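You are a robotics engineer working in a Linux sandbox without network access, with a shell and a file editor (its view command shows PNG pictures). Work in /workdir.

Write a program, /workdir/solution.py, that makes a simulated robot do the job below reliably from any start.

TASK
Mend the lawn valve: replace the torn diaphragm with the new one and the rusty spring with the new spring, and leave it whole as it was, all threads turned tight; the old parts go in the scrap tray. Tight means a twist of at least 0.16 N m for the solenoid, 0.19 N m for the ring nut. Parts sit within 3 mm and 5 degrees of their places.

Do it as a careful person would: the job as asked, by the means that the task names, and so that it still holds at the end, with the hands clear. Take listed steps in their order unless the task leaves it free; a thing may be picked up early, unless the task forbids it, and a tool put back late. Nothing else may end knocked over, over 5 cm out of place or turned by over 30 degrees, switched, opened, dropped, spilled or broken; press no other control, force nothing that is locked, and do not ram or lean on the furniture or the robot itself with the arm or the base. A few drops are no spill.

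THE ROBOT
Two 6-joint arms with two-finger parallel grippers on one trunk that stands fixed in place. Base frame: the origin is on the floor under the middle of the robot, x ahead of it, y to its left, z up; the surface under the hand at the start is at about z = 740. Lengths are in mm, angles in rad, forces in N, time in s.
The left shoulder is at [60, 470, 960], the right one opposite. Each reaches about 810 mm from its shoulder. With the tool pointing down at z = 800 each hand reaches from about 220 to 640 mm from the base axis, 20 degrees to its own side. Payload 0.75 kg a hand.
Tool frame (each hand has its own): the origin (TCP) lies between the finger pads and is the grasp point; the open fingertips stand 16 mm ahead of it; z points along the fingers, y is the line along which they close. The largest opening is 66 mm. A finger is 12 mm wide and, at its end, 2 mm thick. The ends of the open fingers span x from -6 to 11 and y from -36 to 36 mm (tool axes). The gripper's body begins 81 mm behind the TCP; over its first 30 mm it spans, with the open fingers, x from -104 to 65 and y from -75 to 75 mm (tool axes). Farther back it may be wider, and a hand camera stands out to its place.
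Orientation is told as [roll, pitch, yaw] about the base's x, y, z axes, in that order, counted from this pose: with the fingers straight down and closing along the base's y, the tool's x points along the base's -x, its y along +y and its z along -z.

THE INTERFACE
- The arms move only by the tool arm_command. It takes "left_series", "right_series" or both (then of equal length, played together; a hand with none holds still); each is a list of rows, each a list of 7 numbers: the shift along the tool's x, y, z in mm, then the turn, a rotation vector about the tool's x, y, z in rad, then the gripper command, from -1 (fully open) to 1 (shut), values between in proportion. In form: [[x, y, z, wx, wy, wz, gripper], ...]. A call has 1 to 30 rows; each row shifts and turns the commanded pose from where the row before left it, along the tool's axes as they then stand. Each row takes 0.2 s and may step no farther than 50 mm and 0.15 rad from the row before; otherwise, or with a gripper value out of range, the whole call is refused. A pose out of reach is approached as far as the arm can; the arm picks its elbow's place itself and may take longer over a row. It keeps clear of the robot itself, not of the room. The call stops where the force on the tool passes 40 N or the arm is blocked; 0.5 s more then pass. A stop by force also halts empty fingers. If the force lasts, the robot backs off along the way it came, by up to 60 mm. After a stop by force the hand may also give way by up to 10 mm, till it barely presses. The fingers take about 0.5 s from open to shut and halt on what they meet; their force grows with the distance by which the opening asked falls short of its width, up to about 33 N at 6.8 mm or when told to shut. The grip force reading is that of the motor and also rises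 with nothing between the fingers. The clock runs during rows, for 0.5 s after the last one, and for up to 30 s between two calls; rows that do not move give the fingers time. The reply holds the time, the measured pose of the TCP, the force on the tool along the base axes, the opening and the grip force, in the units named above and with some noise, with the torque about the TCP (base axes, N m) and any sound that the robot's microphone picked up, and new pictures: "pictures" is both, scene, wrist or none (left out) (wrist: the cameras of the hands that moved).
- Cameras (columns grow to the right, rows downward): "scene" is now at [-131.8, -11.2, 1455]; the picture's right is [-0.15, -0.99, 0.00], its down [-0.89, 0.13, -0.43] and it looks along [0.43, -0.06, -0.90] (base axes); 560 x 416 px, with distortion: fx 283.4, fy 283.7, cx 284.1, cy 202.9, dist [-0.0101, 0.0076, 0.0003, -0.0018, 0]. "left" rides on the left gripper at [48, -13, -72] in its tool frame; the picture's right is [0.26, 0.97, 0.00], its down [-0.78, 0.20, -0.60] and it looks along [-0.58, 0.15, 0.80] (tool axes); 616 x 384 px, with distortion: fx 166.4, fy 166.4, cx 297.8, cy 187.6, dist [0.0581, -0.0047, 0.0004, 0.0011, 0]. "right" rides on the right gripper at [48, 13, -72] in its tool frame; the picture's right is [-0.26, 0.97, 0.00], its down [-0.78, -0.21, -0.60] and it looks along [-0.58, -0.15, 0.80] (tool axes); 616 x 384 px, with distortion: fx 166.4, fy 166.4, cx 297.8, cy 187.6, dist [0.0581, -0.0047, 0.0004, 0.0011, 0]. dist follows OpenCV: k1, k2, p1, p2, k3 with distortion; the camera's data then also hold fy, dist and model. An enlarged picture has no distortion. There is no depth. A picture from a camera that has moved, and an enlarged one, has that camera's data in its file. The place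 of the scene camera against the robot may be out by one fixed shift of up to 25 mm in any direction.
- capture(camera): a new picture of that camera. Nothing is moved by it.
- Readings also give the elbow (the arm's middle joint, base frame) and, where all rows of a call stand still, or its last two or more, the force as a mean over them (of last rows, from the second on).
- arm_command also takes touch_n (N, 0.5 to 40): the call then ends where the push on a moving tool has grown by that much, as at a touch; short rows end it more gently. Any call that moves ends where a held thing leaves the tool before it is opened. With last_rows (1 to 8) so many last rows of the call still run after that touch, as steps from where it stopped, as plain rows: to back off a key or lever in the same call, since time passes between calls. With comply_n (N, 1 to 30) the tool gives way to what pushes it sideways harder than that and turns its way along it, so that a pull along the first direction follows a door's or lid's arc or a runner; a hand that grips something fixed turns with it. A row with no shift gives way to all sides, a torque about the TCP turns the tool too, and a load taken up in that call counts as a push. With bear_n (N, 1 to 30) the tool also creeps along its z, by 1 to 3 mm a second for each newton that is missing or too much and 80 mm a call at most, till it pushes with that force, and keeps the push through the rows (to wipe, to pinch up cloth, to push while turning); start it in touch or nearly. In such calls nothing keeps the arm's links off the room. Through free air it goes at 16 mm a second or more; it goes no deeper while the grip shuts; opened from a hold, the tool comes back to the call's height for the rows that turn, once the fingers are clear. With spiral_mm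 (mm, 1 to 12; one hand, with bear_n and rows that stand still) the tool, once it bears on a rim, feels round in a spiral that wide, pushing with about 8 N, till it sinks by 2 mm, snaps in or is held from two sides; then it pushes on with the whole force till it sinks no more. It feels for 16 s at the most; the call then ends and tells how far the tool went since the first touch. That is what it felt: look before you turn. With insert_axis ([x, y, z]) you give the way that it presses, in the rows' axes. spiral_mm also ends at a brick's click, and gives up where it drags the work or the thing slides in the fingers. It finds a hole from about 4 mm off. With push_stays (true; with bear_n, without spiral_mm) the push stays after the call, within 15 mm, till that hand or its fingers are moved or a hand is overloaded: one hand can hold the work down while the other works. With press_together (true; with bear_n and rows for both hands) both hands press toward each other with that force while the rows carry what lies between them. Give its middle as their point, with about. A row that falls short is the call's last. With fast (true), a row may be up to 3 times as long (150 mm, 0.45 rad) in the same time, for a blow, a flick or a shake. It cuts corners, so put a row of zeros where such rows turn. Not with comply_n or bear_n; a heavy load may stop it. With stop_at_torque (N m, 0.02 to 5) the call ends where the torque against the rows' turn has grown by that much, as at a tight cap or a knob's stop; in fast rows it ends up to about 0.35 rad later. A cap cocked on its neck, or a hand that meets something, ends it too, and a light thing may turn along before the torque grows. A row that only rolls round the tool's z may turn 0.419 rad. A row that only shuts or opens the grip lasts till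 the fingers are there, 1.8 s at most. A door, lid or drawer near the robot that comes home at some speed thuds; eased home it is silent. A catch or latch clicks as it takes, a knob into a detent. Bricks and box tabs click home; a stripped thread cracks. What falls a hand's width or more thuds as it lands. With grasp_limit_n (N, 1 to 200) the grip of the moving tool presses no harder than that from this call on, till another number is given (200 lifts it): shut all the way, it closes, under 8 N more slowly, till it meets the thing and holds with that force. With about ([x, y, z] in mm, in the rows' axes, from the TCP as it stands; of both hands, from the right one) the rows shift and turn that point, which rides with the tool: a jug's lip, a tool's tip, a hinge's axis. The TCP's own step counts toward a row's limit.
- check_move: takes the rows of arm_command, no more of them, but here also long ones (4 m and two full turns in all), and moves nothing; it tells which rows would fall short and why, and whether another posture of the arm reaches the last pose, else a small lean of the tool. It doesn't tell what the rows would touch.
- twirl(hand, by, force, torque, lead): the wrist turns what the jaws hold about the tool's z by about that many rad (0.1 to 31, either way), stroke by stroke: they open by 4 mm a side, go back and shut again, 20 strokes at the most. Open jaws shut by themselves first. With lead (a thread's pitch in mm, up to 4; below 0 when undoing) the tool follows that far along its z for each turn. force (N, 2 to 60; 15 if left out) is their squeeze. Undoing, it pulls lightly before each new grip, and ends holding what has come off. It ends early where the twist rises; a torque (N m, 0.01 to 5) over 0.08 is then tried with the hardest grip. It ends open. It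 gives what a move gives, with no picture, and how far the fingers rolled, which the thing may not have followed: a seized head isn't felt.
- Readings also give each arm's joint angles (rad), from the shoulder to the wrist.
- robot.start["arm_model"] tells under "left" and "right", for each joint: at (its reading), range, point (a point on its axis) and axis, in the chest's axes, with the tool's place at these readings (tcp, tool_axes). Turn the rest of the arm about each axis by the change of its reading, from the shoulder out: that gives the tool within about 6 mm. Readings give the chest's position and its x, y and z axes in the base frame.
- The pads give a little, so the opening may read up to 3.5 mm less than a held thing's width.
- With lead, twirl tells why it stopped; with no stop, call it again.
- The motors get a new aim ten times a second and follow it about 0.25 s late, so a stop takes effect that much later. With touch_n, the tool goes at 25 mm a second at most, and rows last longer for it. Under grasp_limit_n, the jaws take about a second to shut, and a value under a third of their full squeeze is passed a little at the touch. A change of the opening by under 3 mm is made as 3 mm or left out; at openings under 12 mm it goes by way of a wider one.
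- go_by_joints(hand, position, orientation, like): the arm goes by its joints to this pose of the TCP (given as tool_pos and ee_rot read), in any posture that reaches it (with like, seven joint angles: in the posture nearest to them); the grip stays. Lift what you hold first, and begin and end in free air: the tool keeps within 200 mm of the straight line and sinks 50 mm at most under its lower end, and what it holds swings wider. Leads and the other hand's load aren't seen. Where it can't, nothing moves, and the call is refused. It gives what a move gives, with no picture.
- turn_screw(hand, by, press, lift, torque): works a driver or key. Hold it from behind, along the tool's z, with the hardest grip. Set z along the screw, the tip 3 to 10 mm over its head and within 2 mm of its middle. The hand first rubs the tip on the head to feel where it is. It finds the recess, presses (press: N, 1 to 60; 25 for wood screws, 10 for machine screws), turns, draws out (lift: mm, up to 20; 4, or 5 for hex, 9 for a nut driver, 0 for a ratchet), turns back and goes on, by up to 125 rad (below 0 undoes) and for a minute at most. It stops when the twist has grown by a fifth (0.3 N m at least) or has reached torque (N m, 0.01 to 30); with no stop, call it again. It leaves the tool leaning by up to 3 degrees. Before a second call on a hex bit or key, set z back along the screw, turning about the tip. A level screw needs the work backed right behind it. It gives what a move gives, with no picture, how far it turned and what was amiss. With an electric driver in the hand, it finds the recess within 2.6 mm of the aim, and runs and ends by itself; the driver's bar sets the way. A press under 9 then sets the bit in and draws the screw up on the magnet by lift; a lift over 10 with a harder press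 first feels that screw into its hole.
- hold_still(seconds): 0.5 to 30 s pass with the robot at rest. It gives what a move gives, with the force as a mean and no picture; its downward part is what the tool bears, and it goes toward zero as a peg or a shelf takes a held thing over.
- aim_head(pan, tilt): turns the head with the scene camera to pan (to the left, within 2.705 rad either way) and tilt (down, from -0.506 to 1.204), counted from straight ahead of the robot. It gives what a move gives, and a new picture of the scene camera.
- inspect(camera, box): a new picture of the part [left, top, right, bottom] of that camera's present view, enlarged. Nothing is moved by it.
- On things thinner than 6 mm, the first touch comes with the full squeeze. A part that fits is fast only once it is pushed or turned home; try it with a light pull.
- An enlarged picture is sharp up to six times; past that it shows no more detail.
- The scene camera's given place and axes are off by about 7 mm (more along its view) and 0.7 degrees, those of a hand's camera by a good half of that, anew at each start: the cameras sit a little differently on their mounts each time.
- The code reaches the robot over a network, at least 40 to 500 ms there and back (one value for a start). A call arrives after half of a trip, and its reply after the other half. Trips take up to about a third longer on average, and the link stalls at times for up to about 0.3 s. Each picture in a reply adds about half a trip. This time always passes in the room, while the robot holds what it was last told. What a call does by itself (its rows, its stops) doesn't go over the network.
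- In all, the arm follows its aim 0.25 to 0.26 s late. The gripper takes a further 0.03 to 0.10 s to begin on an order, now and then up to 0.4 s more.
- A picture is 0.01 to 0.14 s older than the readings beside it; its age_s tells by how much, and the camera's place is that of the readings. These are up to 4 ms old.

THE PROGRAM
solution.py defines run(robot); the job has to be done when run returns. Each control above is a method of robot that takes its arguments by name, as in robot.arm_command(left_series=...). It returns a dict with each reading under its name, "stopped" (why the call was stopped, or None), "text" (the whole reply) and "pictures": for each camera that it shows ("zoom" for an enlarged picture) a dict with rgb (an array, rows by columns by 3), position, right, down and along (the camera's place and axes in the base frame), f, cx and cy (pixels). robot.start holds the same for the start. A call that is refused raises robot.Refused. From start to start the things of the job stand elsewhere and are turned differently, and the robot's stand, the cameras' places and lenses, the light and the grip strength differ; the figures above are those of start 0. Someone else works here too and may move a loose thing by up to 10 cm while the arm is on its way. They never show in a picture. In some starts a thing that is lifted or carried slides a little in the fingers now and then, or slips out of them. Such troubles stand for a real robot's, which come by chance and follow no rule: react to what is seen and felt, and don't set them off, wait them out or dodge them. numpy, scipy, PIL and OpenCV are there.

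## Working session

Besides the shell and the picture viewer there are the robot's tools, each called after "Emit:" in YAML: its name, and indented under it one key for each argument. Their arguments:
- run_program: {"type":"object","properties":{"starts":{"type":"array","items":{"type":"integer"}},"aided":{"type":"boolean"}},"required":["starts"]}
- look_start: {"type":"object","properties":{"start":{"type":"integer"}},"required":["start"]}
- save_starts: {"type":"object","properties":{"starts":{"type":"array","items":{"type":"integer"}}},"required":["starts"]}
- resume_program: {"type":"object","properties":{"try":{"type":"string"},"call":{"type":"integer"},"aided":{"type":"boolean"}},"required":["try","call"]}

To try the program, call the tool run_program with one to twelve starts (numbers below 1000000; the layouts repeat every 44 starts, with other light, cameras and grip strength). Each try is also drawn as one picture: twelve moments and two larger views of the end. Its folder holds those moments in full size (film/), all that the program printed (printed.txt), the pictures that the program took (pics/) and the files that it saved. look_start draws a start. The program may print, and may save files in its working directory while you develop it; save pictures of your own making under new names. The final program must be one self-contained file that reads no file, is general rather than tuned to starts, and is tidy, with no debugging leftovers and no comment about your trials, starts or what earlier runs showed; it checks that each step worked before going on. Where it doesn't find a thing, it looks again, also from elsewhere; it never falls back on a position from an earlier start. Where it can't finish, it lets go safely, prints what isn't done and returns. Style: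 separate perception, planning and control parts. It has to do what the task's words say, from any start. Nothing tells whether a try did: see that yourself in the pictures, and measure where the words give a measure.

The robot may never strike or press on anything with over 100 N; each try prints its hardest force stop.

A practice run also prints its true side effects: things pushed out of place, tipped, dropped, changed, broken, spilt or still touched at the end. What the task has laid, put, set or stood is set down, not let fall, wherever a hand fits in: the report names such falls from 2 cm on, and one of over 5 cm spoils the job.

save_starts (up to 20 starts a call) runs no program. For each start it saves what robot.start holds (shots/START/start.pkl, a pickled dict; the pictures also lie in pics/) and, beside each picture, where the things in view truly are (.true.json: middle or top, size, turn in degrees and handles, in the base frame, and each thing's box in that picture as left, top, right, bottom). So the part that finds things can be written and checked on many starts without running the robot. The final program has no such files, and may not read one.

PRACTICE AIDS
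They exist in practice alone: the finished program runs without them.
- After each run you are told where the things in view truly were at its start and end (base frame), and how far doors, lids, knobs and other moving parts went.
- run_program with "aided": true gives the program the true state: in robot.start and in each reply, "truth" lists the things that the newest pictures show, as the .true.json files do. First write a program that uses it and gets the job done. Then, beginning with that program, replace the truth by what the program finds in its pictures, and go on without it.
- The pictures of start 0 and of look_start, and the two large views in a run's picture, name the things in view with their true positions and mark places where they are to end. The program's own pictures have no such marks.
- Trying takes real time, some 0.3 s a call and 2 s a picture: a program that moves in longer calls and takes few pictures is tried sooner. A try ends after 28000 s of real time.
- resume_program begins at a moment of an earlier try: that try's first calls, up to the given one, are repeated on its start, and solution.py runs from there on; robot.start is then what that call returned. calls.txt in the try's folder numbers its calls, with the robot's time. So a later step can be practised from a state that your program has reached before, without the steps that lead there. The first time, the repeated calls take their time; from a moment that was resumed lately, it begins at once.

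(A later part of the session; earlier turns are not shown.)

View /workdir/view/a.png

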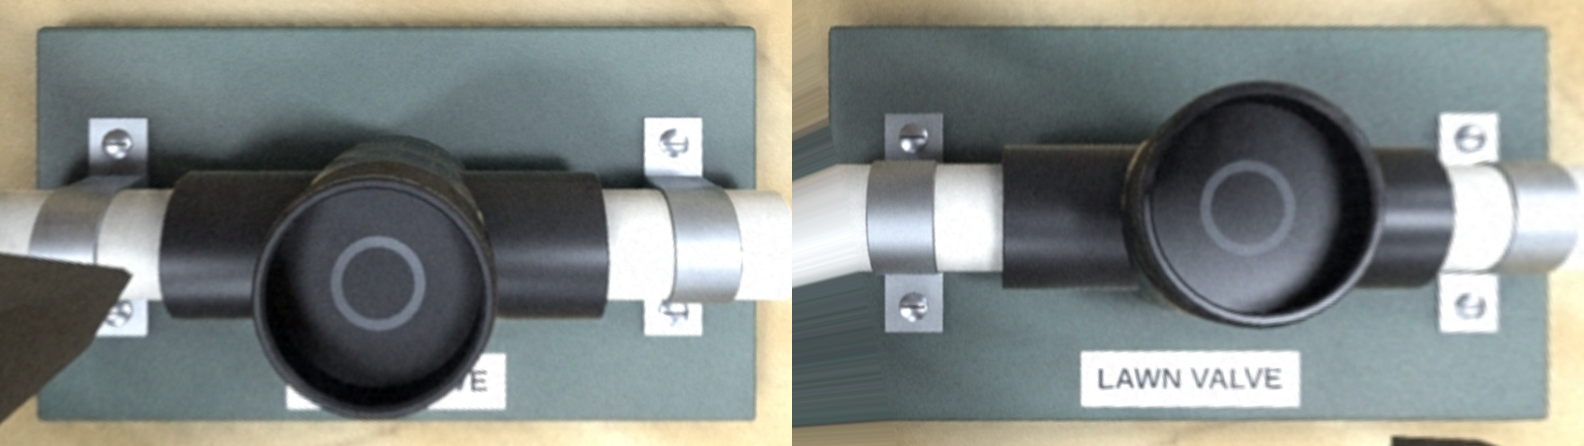

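```bash
cd /workdir && ls && cat build.sh && wc -l src/*.py dev/*.py && cat src/a_geometry.py src/b_fit.py
```

```text
__pycache__
build.sh
dev
mont.py
pics
runs
shots
solution.py
src
start0
tools_list.py
truthlib.py
view
#!/bin/bash
cd /workdir; cat src/*.py dev/dbg.py dev/lib.py "$@" > solution.py; python3 -m py_compile solution.py
   85 src/a_geometry.py
  232 src/b_fit.py
   75 src/c_shapes.py
  259 src/e_control.py
   13 dev/an1.py
   51 dev/an2.py
    9 dev/an3.py
   35 dev/an4.py
   38 dev/an5.py
   25 dev/an6.py
    7 dev/an7.py
   10 dev/an8.py
   42 dev/base.py
   41 dev/dbg.py
   21 dev/e1.py
   11 dev/e10.py
   24 dev/e11.py
   23 dev/e12.py
   19 dev/e2.py
   15 dev/e3.py
   27 dev/e4.py
   20 dev/e5.py
   21 dev/e6.py
   30 dev/e7.py
   23 dev/e8.py
   25 dev/e9.py
   23 dev/kin.py
   61 dev/lib.py
   20 dev/off.py
   15 dev/viz.py
 1300 total
"""Mend a lawn valve: swap its diaphragm and spring, close it tight, scrap the old parts."""
from collections import namedtuple

import cv2
import numpy as np
from scipy.spatial.transform import Rotation

# ======================================================================== geometry
# Lengths are in mm, angles in rad.

UP = np.array([0.0, 0.0, 1.0])
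TOOL_DOWN = np.diag([-1.0, 1.0, -1.0])


def turn(vector):
    return Rotation.from_rotvec(vector).as_matrix()


def turn_vector(matrix):
    return Rotation.from_matrix(matrix).as_rotvec()


def unit(v):
    v = np.asarray(v, float)
    return v / np.maximum(np.linalg.norm(v, axis=-1, keepdims=True), 1e-12)


def norm(v):
    return float(np.linalg.norm(v))


def angle_between(a, b):
    return float(np.arccos(np.clip(unit(a) @ unit(b), -1, 1)))


def swing(a, b):
    """The smallest rotation that takes direction a to direction b."""
    return turn(unit(np.cross(a, b)) * angle_between(a, b))


def wrap(angle, period=2 * np.pi):
    return (angle + period / 2) % period - period / 2


def heading(angle):
    return np.array([np.cos(angle), np.sin(angle), 0.0])


def pointing_down(yaw):
    return turn(UP * yaw) @ TOOL_DOWN


class Pose:
    """A place p with axes R (columns)."""

    def __init__(self, p, R=None):
        self.p = np.array(p, float)
        self.R = np.eye(3) if R is None else np.array(R, float)

    def __matmul__(self, other):
        return Pose(self.at(other.p), self.R @ other.R)

    def at(self, points):
        return np.asarray(points, float) @ self.R.T + self.p

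    def local(self, points):
        return (np.asarray(points, float) - self.p) @ self.R

    def inverse(self):
        return Pose(-self.p @ self.R, self.R.T)

    def shifted(self, by):
        return Pose(self.p + by, self.R)

    @property
    def axis(self):
        return self.R[:, 2]

    @property
    def yaw(self):
        return float(np.arctan2(self.R[1, 0], self.R[0, 0]))

    @property
    def tilt(self):
        return angle_between(self.axis, UP)


# ======================================================================== perception: pictures and edge fitting

# Colour weights whose sum falls where an edge is crossed outward; ANY takes whatever contrast there is.
RED = (1.0, -0.5, -0.5)
GREEN = (-0.5, 1.0, -0.5)
BLUE = (-0.5, -0.5, 1.0)
DARK = (-0.4, -0.4, -0.2)
LIGHT = (0.3, 0.4, 0.3)
NOT_WOOD = (-0.9, -0.3, 0.6)
ANY = (0.0, 0.0, 0.0)

Edges = namedtuple('Edges', 'points tangents outward cues')
Fit = namedtuple('Fit', 'pose share count')


class View:
    """A picture with its camera's pose (axes: right, down, along) and the things known to block its sight."""

    def __init__(self, picture, camera=None):
        self.rgb = np.ascontiguousarray(picture['rgb'])
        self.smooth = cv2.GaussianBlur(self.rgb.astype(np.float32), (0, 0), 0.9)
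        self.camera = camera or camera_pose(picture)
        self.f = picture['f']
        self.matrix = np.array([[self.f, 0, picture['cx']], [0, picture.get('fy', self.f), picture['cy']], [0, 0, 1.0]])
        self.dist = np.array(picture.get('dist', np.zeros(5)), float)
        self.size = np.array(self.rgb.shape[1::-1])
        self.blockers = []

    def project(self, points):
        local = self.camera.local(points)
        xy = local[..., :2] / np.maximum(local[..., 2:], 1e-3)
        if self.dist.any():
            k1, k2, p1, p2, _ = self.dist
            x, y = xy[..., 0], xy[..., 1]
            r2 = np.minimum(x * x + y * y, 6.0)
            gain = 1 + k1 * r2 + k2 * r2 * r2
            xy = np.stack([x * gain + 2 * p1 * x * y + p2 * (r2 + 2 * x * x),
                           y * gain + 2 * p2 * x * y + p1 * (r2 + 2 * y * y)], -1)
        return xy * self.matrix[[0, 1], [0, 1]] + self.matrix[:2, 2]

    def ray(self, pixel):
        xy = cv2.undistortPoints(np.array([[pixel]], float), self.matrix, self.dist)[0, 0]
        return unit(self.camera.R @ [xy[0], xy[1], 1.0])

    def on_level(self, pixel, z):
        ray = self.ray(pixel)
        return self.camera.p + ray * (z - self.camera.p[2]) / min(ray[2], -1e-3)

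    def pixels_per_mm(self, points):
        return self.f / np.maximum(self.camera.local(points)[..., 2], 1.0)

    def sees(self, points, border=3):
        pixels = self.project(points)
        clear = (pixels > border).all(-1) & (pixels < self.size - 1 - border).all(-1)
        clear &= self.camera.local(points)[..., 2] > 10
        for blocker in self.blockers:
            clear &= ~blocker.hides(self.camera.p, points)
        return clear

    def sample(self, pixels, image=None):
        flat = np.asarray(pixels, np.float32).reshape(-1, 2)
        padded = np.resize(flat, ((len(flat) + 255) // 256, 256, 2))
        values = cv2.remap(self.smooth if image is None else image, padded, None, cv2.INTER_LINEAR,
                           borderMode=cv2.BORDER_REPLICATE)
        tail = values.shape[2:]
        return values.reshape((-1,) + tail)[:len(flat)].reshape(np.shape(pixels)[:-1] + tail)


def camera_pose(picture):
    u, _, v = np.linalg.svd(np.array([picture['right'], picture['down'], picture['along']], float).T)
    return Pose(picture['position'], u @ v)


class Hull:
    """A convex body, n . x <= d for each face, that hides what lies behind it."""

    def __init__(self, normals, offsets):
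        self.normals, self.offsets = np.array(normals, float), np.array(offsets, float)

    def placed(self, pose):
        normals = self.normals @ pose.R.T
        return Hull(normals, self.offsets + normals @ pose.p)

    def hides(self, eye, points):
        rate = (np.asarray(points) - eye) @ self.normals.T
        rate = np.where(np.abs(rate) < 1e-9, 1e-9, rate)
        cut = (self.offsets - self.normals @ eye) / rate
        enter = np.where(rate < 0, cut, 0).max(-1).clip(min=0)
        leave = np.where(rate > 0, cut, 1).min(-1).clip(max=1)
        return enter < leave


def drum(radius, low, high):
    sides = [heading(a) for a in np.arange(20) * np.pi / 10]
    return Hull(sides + [UP, -UP], [radius] * 20 + [high, -low])


def block(low, high):
    return Hull(np.vstack([np.eye(3), -np.eye(3)]), np.r_[high, -np.array(low, float)])


def line_edge(a, b, outward, cue, count):
    a, b = np.array(a, float), np.array(b, float)
    points = a + np.outer((np.arange(count) + 0.5) / count, b - a)
    return Edges(points, *(np.tile(v, (count, 1)) for v in (unit(b - a), np.array(outward, float), cue)))


def ring_edge(radius, z, cue, count=48, eye=None, side=0):
    """A level circle; side 1 keeps the half of it that a drum of this radius turns to the eye, -1 the other half."""
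    angles = (np.arange(count) + 0.5) * 2 * np.pi / count
    radial = np.stack([np.cos(angles), np.sin(angles), 0 * angles], 1)
    if side:
        radial = radial[side * (radial @ eye - radius) > 0]
    return Edges(radial * radius + UP * z, np.cross(UP, radial), radial, np.tile(cue, (len(radial), 1)))


def wall_edges(radius, low, high, cue, eye, count=8):
    """The two outlines of an upright drum."""
    spread = np.arccos(min(radius / max(norm(eye[:2]), 1e-6), 1.0))
    if spread < 0.3:
        return []
    sides = [heading(np.arctan2(eye[1], eye[0]) + s * spread) for s in (-1, 1)]
    return [line_edge(n * radius + UP * low, n * radius + UP * high, n, cue, count) for n in sides]


def drum_edges(radius, low, high, cue, eye, count=48):
    """The outline of an upright drum."""
    pieces = wall_edges(radius, low, high, cue, eye, count // 6)
    for z, end in ((low, -1), (high, 1)):
        ring = ring_edge(radius, z, cue, count, eye, -1 if end * (eye[2] - z) > 0 else 1)
        pieces.append(ring._replace(outward=ring.outward + end * UP))
    return pieces


def joined(pieces, eye, hulls=()):
    """Edge pieces as one set, without the points that the given bodies hide."""
    edges = Edges(*(np.concatenate(column) for column in zip(*pieces)))
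    keep = np.ones(len(edges.points), bool)
    for hull in hulls:
        keep &= ~hull.hides(eye, edges.points)
    return Edges(*(column[keep] for column in edges))


def trace(view, shape, pose):
    """The shape's visible edge points (in its own axes) with their pixels, outward picture normals and cues."""
    edges = shape(pose.local(view.camera.p))
    edges = Edges(*(column[view.sees(pose.at(edges.points))] for column in edges))
    pixels = view.project(pose.at(edges.points))
    along = unit(view.project(pose.at(edges.points + 0.1 * edges.tangents)) - pixels)
    normals = np.stack([along[:, 1], -along[:, 0]], 1)
    outward = view.project(pose.at(edges.points + 0.1 * edges.outward)) - pixels
    normals *= np.where((normals * outward).sum(1) < 0, -1, 1)[:, None]
    return edges.points, pixels, normals, edges.cues


def contrast(step, cues):
    """How well a colour step (inside minus outside) answers its cue."""
    signed = (step * cues).sum(-1)
    return np.where(np.any(cues != 0, -1), signed, 0.6 * np.linalg.norm(step, axis=-1))


def find_edges(view, pixels, normals, cues, reach):
    """For each point, the offset along its normal (within reach, px) of the best edge, and that edge's strength."""
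    half = int(np.ceil(reach.max())) + 2
    offsets = np.arange(-half, half + 1.0)
    line = pixels[:, None] + offsets[:, None] * normals[:, None]
    beside = 1.2 * normals[:, None, ::-1] * [1, -1]
    profile = (view.sample(line) + view.sample(line + beside) + view.sample(line - beside)) / 3
    strength = contrast(profile[:, :-2] - profile[:, 2:], cues[:, None])
    before, here, after = strength[:, :-2], strength[:, 1:-1], strength[:, 2:]
    offsets = offsets[2:-2]
    peak = (here >= before) & (here > after) & (here > 0) & (np.abs(offsets) <= reach[:, None])
    score = np.where(peak, np.sqrt(here.clip(min=0)) * np.exp(-0.7 * (offsets / reach[:, None]) ** 2), 0)
    rows, best = np.arange(len(pixels)), score.argmax(1)
    bend = (before - 2 * here + after)[rows, best].clip(max=-1e-6)
    fine = (0.5 * (before - after)[rows, best] / bend).clip(-0.5, 0.5)
    return offsets[best] + fine, np.where(score[rows, best] > 0, here[rows, best], 0)


def slide(view, shape, pose, reach):
    """The pose moved across the line of sight, by up to reach, to where the shape's edges have most contrast."""
    points, pixels, normals, cues = trace(view, shape, pose)
    if len(points) < 8:
        return pose
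    middle = pose.at(points.mean(0))
    scale = float(view.pixels_per_mm(middle))
    stride = max(1.5, reach * scale / 14)
    grid = np.arange(-14, 15)[np.abs(np.arange(-14, 15)) * stride <= reach * scale + 1] * stride
    shifts = np.stack(np.meshgrid(grid, grid), -1).reshape(-1, 2)
    image = cv2.GaussianBlur(view.smooth, (0, 0), 0.5 * stride)
    moved = pixels + shifts[:, None]
    step = view.sample(moved - stride * normals, image) - view.sample(moved + stride * normals, image)
    score = np.tanh(contrast(step, cues) / 40).mean(1)
    best = shifts[np.argmax(score - 0.03 * np.linalg.norm(shifts, axis=1) / (reach * scale))]
    return pose.shifted(view.camera.R[:, :2] @ best / scale)


def fit(view, shape, pose, windows, shift=10.0, lean=0.1, spin=1e-4):
    """Fit a shape's pose to a picture's edges, searching within each of the windows (mm) in turn.

    shift, lean and spin tell how well the given pose is known. The share is that of edge points which agree."""
    prior = 1 / np.r_[np.broadcast_to(shift, 3), lean, lean, spin]
    first, state = pose, np.zeros(6)

    def moved(s):
        return Pose(first.p + s[:3], first.R @ turn(s[3:]))

    share, count = 0.0, 0
    for window in windows:
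        points, pixels, normals, cues = trace(view, shape, moved(state))
        count = len(points)
        if count < 8:
            return Fit(moved(state), 0.0, count)
        reach = (window * view.pixels_per_mm(moved(state).at(points))).clip(2.5, 60)
        offset, strength = find_edges(view, pixels, normals, cues, reach)
        found = pixels + offset[:, None] * normals
        trust = (strength / 12).clip(0, 1) * (strength > 3)

        def misses(s):
            return ((view.project(moved(s).at(points)) - found) * normals).sum(1)

        for spread in (1.0, 0.6, 0.35, 0.2, 0.2):
            miss = misses(state)
            slope = np.stack([(misses(state + d) - miss) / d.sum() for d in np.diag([0.01] * 3 + [1e-4] * 3)], 1)
            weight = trust / (1 + (miss / np.maximum(spread * reach, 0.7)) ** 2) ** 2
            normal = slope.T @ (slope * weight[:, None]) + np.diag(prior ** 2)
            state = state - np.linalg.solve(normal, slope.T @ (weight * miss) + prior ** 2 * state)
        allowed = np.maximum(1.2, 0.5 * view.pixels_per_mm(moved(state).at(points)))
        share = float(np.mean((np.abs(misses(state)) < allowed) & (trust > 0)))
    return Fit(moved(state), share, count)
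```

```bash
cd /workdir && cat src/c_shapes.py src/e_control.py
```

```text
# ======================================================================== perception: what the things look like
# Each shape maps the eye's place, in the thing's own axes (origin: middle of its foot, z up), to the edges it shows.

FINGER_MIDDLE = 2.6      # the fingertips' middle along the tool's x
FINGER_END = 16.0
OPEN = 66.0


def finger_shape(width):
    def shape(eye):
        pieces = []
        for s in (-1, 1):
            def at(x, y, back):
                return [FINGER_MIDDLE + x, s * (width / 2 + y), FINGER_END - back]
            pieces += [line_edge(at(-4.6, -0.1, 0), at(4.0, -0.1, 0), [0, -0.3 * s, 1], DARK, 12),
                       line_edge(at(-5.44, 0.0, 1), at(-13.24, 2.19, 24), [-1, 0, 0], DARK, 14),
                       line_edge(at(5.22, 2.57, 2), at(9.82, 12.14, 24), [0.3, s, 0], DARK, 14)]
        return joined(pieces, eye)
    return shape


def finger_hulls(width, margin=0.8):
    hulls = []
    for s in (-1, 1):
        normals = unit([[0, 0, 1], [0, -s, -0.095], [0, s, 0.45], [1, 0, 0.26], [-1, 0, 0.34], [0, 0, -1]])
        points = np.array([[0, 0, 0], [0, s * width / 2, 0], [0, s * (width / 2 + 1.7), 0],
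                           [5, 0, 0], [-5.1, 0, 0], [0, 0, -100]]) + [FINGER_MIDDLE, 0, FINGER_END]
        hulls.append(Hull(normals, (normals * points).sum(1) + margin))
    return hulls


def plate_edges(eye):
    corners = np.array([[100, 55, 0], [-100, 55, 0], [-100, -55, 0], [100, -55, 0]], float)
    pieces = []
    for a, b in zip(corners, np.roll(corners, -1, 0)):
        outward = unit(a + b)
        level = UP * (0 if outward @ (eye - a) > 0 else 8)
        pieces.append(line_edge(a + level, b + level, outward, NOT_WOOD, int(norm(a - b) / 5)))
    return pieces


BODY_HULLS = [drum(27, 8, 70), block([-102, -17, 8], [102, 17, 48])]


def whole_valve(eye):
    pieces = plate_edges(eye) + [ring_edge(9, 136, RED, 32), ring_edge(20.5, 80, DARK)]
    return joined(pieces, eye, BODY_HULLS + [drum(31, 58, 78), drum(20, 78, 97), drum(14.5, 97, 133)])


def valve_body(eye):
    return joined(plate_edges(eye), eye, BODY_HULLS)


def diaphragm_shape(stem):
    def shape(eye):
        disc = joined(drum_edges(22, 0.5, 2.5, DARK, eye, 64), eye, [drum(8, 4, 19)])
        return joined([disc] + drum_edges(7.1, 4, 17.5, stem, eye, 36), eye)
    return shape


def spring_shape(cue):
    def shape(eye):
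        return joined(drum_edges(9.6, 1.5, 21.5, cue, eye) + [ring_edge(7.9, 21.5, DARK, 48, eye, 1)], eye)
    return shape


def bonnet_shape(eye):
    flange = joined(drum_edges(24.5, 6.5, 10, GREEN, eye, 72), eye, [drum(19.5, 10, 37), drum(15, 37, 69)])
    return joined([flange] + drum_edges(8.4, 70, 73, RED, eye, 36), eye)


def nut_shape(eye):
    return joined([ring_edge(20.3, 20, ANY), ring_edge(29, 18, ANY, 64)], eye)


# ======================================================================== control: one arm with its hand and camera

class Trouble(Exception):
    """A step did not work."""


class Chain:
    """Kinematics of one arm as its motors read it: waist, shoulder, elbow, forearm, wrist pitch, wrist roll."""
    JOINTS = [0, 1, 3, 4, 5, 6]

    def __init__(self, model, chest):
        self.zero = np.array(model['at'])[self.JOINTS]
        self.limits = np.array(model['range'])[self.JOINTS]
        self.points = chest.at(np.array(model['point'])[self.JOINTS])
        self.axes = unit(np.array(model['axis'])[self.JOINTS]) @ chest.R.T
        u, _, v = np.linalg.svd(np.array(model['tool_axes']).T)
        self.tool = chest @ Pose(model['tcp'], u @ v)
        self.shoulder = self.points[1]
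        self.span = norm(self.points[2] - self.shoulder) + norm(self.points[4] - self.points[2])
        self.hand = norm(self.tool.p - self.points[4])

    def forward(self, q):
        """The tool's pose and the joints' axes and points."""
        link, axes, points = Pose(np.zeros(3)), [], []
        for axis, point, rotation in zip(self.axes, self.points, turn(self.axes * (q - self.zero)[:, None])):
            axes.append(link.R @ axis)
            points.append(link.at(point))
            link = link @ Pose(point - rotation @ point, rotation)
        return link @ self.tool, np.array(axes), np.array(points)

    def jacobian(self, q):
        tool, axes, points = self.forward(q)
        return np.hstack([np.cross(axes, tool.p - points), axes]).T

    def solve(self, goal, q, pose_at=None):
        """The joint angles near q that bring the tool (or what pose_at makes of the angles) to the goal."""
        scale = np.array([1, 1, 1, 200, 200, 200.0])
        for _ in range(50):
            pose = pose_at(q) if pose_at else self.forward(q)[0]
            miss = np.r_[goal.p - pose.p, turn_vector(goal.R @ pose.R.T)] * scale
            slope = self.jacobian(q) * scale[:, None]
            step = np.linalg.solve(slope.T @ slope + 4 * np.eye(6), slope.T @ miss)
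            q = q + step * min(1.0, 0.3 / max(np.abs(step).max(), 1e-9))
            q[2] = max(q[2], 0.22)
            if np.abs(step).max() < 2e-5:
                break
        return q


class Link:
    """The robot, with its latest readings."""

    def __init__(self, robot):
        self.robot, self.readings = robot, robot.start

    def call(self, name, **arguments):
        reply = getattr(self.robot, name)(**arguments)
        if 'left_tool_pos' in reply:
            self.readings = reply
        return reply


class Hand:
    """Poses given to and by a Hand are its readings, corrected by what its camera has seen."""
    # How far a joint's aim has to turn back before the joint follows.
    SLACK = np.array([0.006, 0.022, 0.009, 0.005, 0.006, 0.009])
    SPARE_REACH = 3.0

    def __init__(self, link, side):
        self.link, self.side = link, side
        start = link.readings
        self.chain = Chain(start['arm_model'][side], Pose(start['chest position'], np.array(start['chest axes']).T))
        self.raw_camera = start['pictures'][side]
        s = 1 if side == 'left' else -1
        self.nominal_mount = camera_pose({
            'position': [48.3, -12.8 * s, -72.4], 'right': [0.256 * s, 0.9667, 0],
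            'down': [-0.7757, 0.2055 * s, -0.5968], 'along': [-0.5768, 0.1528 * s, 0.8024]})
        self.mount = self.nominal_mount
        self.camera_bias = self.read().p - (camera_pose(self.raw_camera) @ self.mount.inverse()).p
        self.twist = np.zeros(2)       # error of the read orientation about the forearm and the wrist's pitch axis
        self.shift = np.zeros(3)       # error of the read place
        self.opening = OPEN
        self.stopped = None
        self.resync()

    # ---- state

    def reading(self, name):
        return self.link.readings[f'{self.side}_{name}']

    def read(self):
        return Pose(self.reading('tool_pos'), Rotation.from_euler('xyz', self.reading('ee_rot')).as_matrix() @ TOOL_DOWN)

    @property
    def width(self):
        return float(self.reading('gripper_width'))

    def joints(self, read=None):
        return self.chain.solve(read or self.read(), np.array(self.reading('joint angles'))[Chain.JOINTS])

    def pose_at(self, q):
        tool, axes, _ = self.chain.forward(q)
        return Pose(tool.p + self.shift, turn(self.twist @ axes[3:5]) @ tool.R)

    def pose(self):
        return self.pose_at(self.joints())

    def resync(self):
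        """Start afresh from where the arm is, after the robot has set its aim by itself."""
        self.aim, self.way = self.joints(), np.zeros(6)
        self.goal = self.aim.copy()

    def level_by(self, axis):
        """Correct the read orientation so that a direction, seen in a thing that stands upright, points up."""
        axes = self.chain.forward(self.joints())[1][3:5]
        self.twist = self.twist + np.linalg.solve(axes[:, :2].T, turn_vector(swing(axis, UP))[:2])

    # ---- reach

    def bearing(self, place):
        return float(np.arctan2(*(np.asarray(place)[:2] - self.chain.shoulder[:2])[::-1]))

    def distance(self, place):
        return norm(np.asarray(place)[:2] - self.chain.shoulder[:2])

    def down(self, place, roll=0.0):
        """Axes of the tool pointing down at a place, the camera toward the shoulder unless rolled."""
        return pointing_down(self.bearing(place) + roll)

    def within_reach(self, pose, pivot=None):
        """The pose, leaned outward about the pivot as little as the arm's length demands."""
        pivot = pose.p if pivot is None else pivot
        across = np.cross(heading(self.bearing(pose.p)), UP)
        error = turn(self.twist @ [heading(self.bearing(pose.p)), -across])
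        for lean in np.arange(0, 1.0, 0.005):
            rotation = turn(across * lean)
            leaned = Pose(pivot + rotation @ (pose.p - pivot), rotation @ pose.R)
            wrist = leaned.p - self.shift - self.chain.hand * error.T @ leaned.axis
            if norm(wrist - self.chain.shoulder) < self.chain.span - self.SPARE_REACH:
                return leaned
        raise Trouble(f'the {self.side} hand cannot reach {np.round(pose.p)}')

    def joints_for(self, pose):
        q = self.joints()
        here = self.pose_at(q)
        swung = wrap(self.bearing(pose.p) - self.bearing(here.p))
        q[0] += swung * self.chain.axes[0][2]
        q = self.chain.solve(pose, q, self.pose_at)
        q[5] = wrap(q[5])
        return np.clip(q, self.chain.limits[:, 0] + 0.02, self.chain.limits[:, 1] - 0.02)

    # ---- moving

    def send(self, rows, **options):
        self.stopped = None
        for first in range(0, len(rows), 30):
            reply = self.link.call('arm_command', **{f'{self.side}_series': rows[first:first + 30]}, **options)
            self.stopped = reply['stopped']
            if self.stopped:
                self.resync()
                break
        return not self.stopped

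    def row(self, shift=(0, 0, 0), rotation=(0, 0, 0)):
        return [float(v) for v in (*shift, *rotation, np.clip(1 - 2 * self.opening / OPEN, -1, 1))]

    def rows_to(self, aim, step=30.0):
        """Rows that lead the aim along a straight line to these joint angles."""
        start, end = self.chain.forward(self.aim)[0], self.chain.forward(aim)[0]
        turned = max(norm(turn_vector(start.R.T @ end.R)), abs(aim[5] - self.aim[5]))
        count = int(max(norm(end.p - start.p) / step, turned / min(0.12, step / 150))) + 1
        rows, last = [], start
        for part in np.arange(1, count + 1) / count:
            pose = Pose(start.p + part * (end.p - start.p), self.chain.forward(self.aim + part * (aim - self.aim))[0].R)
            rows.append(self.row(last.local(pose.p), turn_vector(last.R.T @ pose.R)))
            last = pose
        self.aim = aim
        return rows

    def drive(self, aim, step=30.0, **options):
        return self.send(self.rows_to(aim, step), **options)

    def nudge(self, change, least=0.0015, **options):
        """Turn the joints by so much from where they are, taking up each one's slack."""
        way = np.where(np.abs(change) > least, np.sign(change), self.way)
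        aim = self.aim + np.where(np.abs(change) > least, change, 0) + (way - self.way) * self.SLACK / 2
        aim[2] = max(aim[2], 0.26)
        self.way = way
        return self.drive(aim, **options)

    def move(self, pose, step=30.0, **options):
        q = self.joints_for(self.within_reach(pose))
        return self.nudge(q - self.joints(), step=step, **options)

    def settle(self, pose, across=0.7, along=1.5, point=(0, 0, 0), tries=12):
        """Bring a point of the tool to where it is in this pose; the wrist, which sticks least, does the last bit."""
        pose = self.within_reach(pose, pose.at(point))
        goal, wanted = self.joints_for(pose), pose.at(point)
        for _ in range(tries):
            q = self.joints()
            now = self.pose_at(q)
            miss = wanted - now.at(point)
            askew = norm(turn_vector(pose.R @ now.R.T)[:2])
            if norm(miss[:2]) < across and abs(miss[2]) < along and askew < 0.025:
                return True
            if norm(miss[:2]) > 4 or abs(miss[2]) >= along or askew >= 0.025:
                change, least = goal - q, 0.003
            else:
                _, axes, points = self.chain.forward(q)
                slope = np.cross(axes[3:5], now.at(point) - self.shift - points[3:5])[:, :2].T
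                change, least = np.r_[0, 0, 0, np.linalg.solve(slope, miss[:2]), 0], 0.35 * across / 200
            if not self.nudge(change, least, step=10):
                return False
        return False

    def grip(self, opening, force=None):
        """Move the fingers, with each joint's aim taken back to the middle of its slack, where it does not creep."""
        aim, self.way = self.aim - self.way * self.SLACK / 2, np.zeros(6)
        rows = self.rows_to(aim)
        self.opening = opening
        self.send(rows + [self.row()] * 2, **({'grasp_limit_n': force} if force else {}))
        return self.width

    # ---- seeing

    def look(self, points=None, margin=6):
        """A picture from the hand's camera: all it sees, or an enlargement of the part that holds these points."""
        if points is None:
            picture = self.link.call('capture', camera=self.side)['pictures'][self.side]
        else:
            box = box_around(View(self.raw_camera, self.pose() @ self.mount), points, margin)
            picture = self.link.call('inspect', camera=self.side, box=box)['pictures']['zoom']
        read = (camera_pose(picture) @ self.nominal_mount.inverse()).shifted(self.camera_bias)
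        tool = self.pose_at(self.joints(read))
        view = View(picture, tool @ self.mount)
        view.tool = tool
        view.blockers = [hull.placed(tool) for hull in finger_hulls(self.width)]
        return view

    def calibrate(self):
        """Find how the camera sits on its mount from where it sees the fingertips."""
        shape = finger_shape(self.width)
        view = self.look(self.pose().at(shape(None).points), margin=12)
        view.blockers = []
        found = fit(view, shape, slide(view, shape, view.tool, 10), (4, 2, 1, 0.6), 5.0, 0.007, 0.007)
        if found.share > 0.8:
            self.mount = found.pose.inverse() @ view.camera
        return found.share > 0.8


def box_around(view, points, margin):
    """The part of a picture that holds the points, no smaller than what can be enlarged sharply."""
    pixels = view.project(points).reshape(-1, 2).clip(0, view.size - 1)
    low, high = pixels.min(0) - margin, pixels.max(0) + margin
    half = np.minimum(np.maximum((high - low) / 2, view.size / 12), view.size / 2)
    middle = ((low + high) / 2).clip(half, view.size - half)
    return [int(round(v)) for v in (*(middle - half), *(middle + half))]
```

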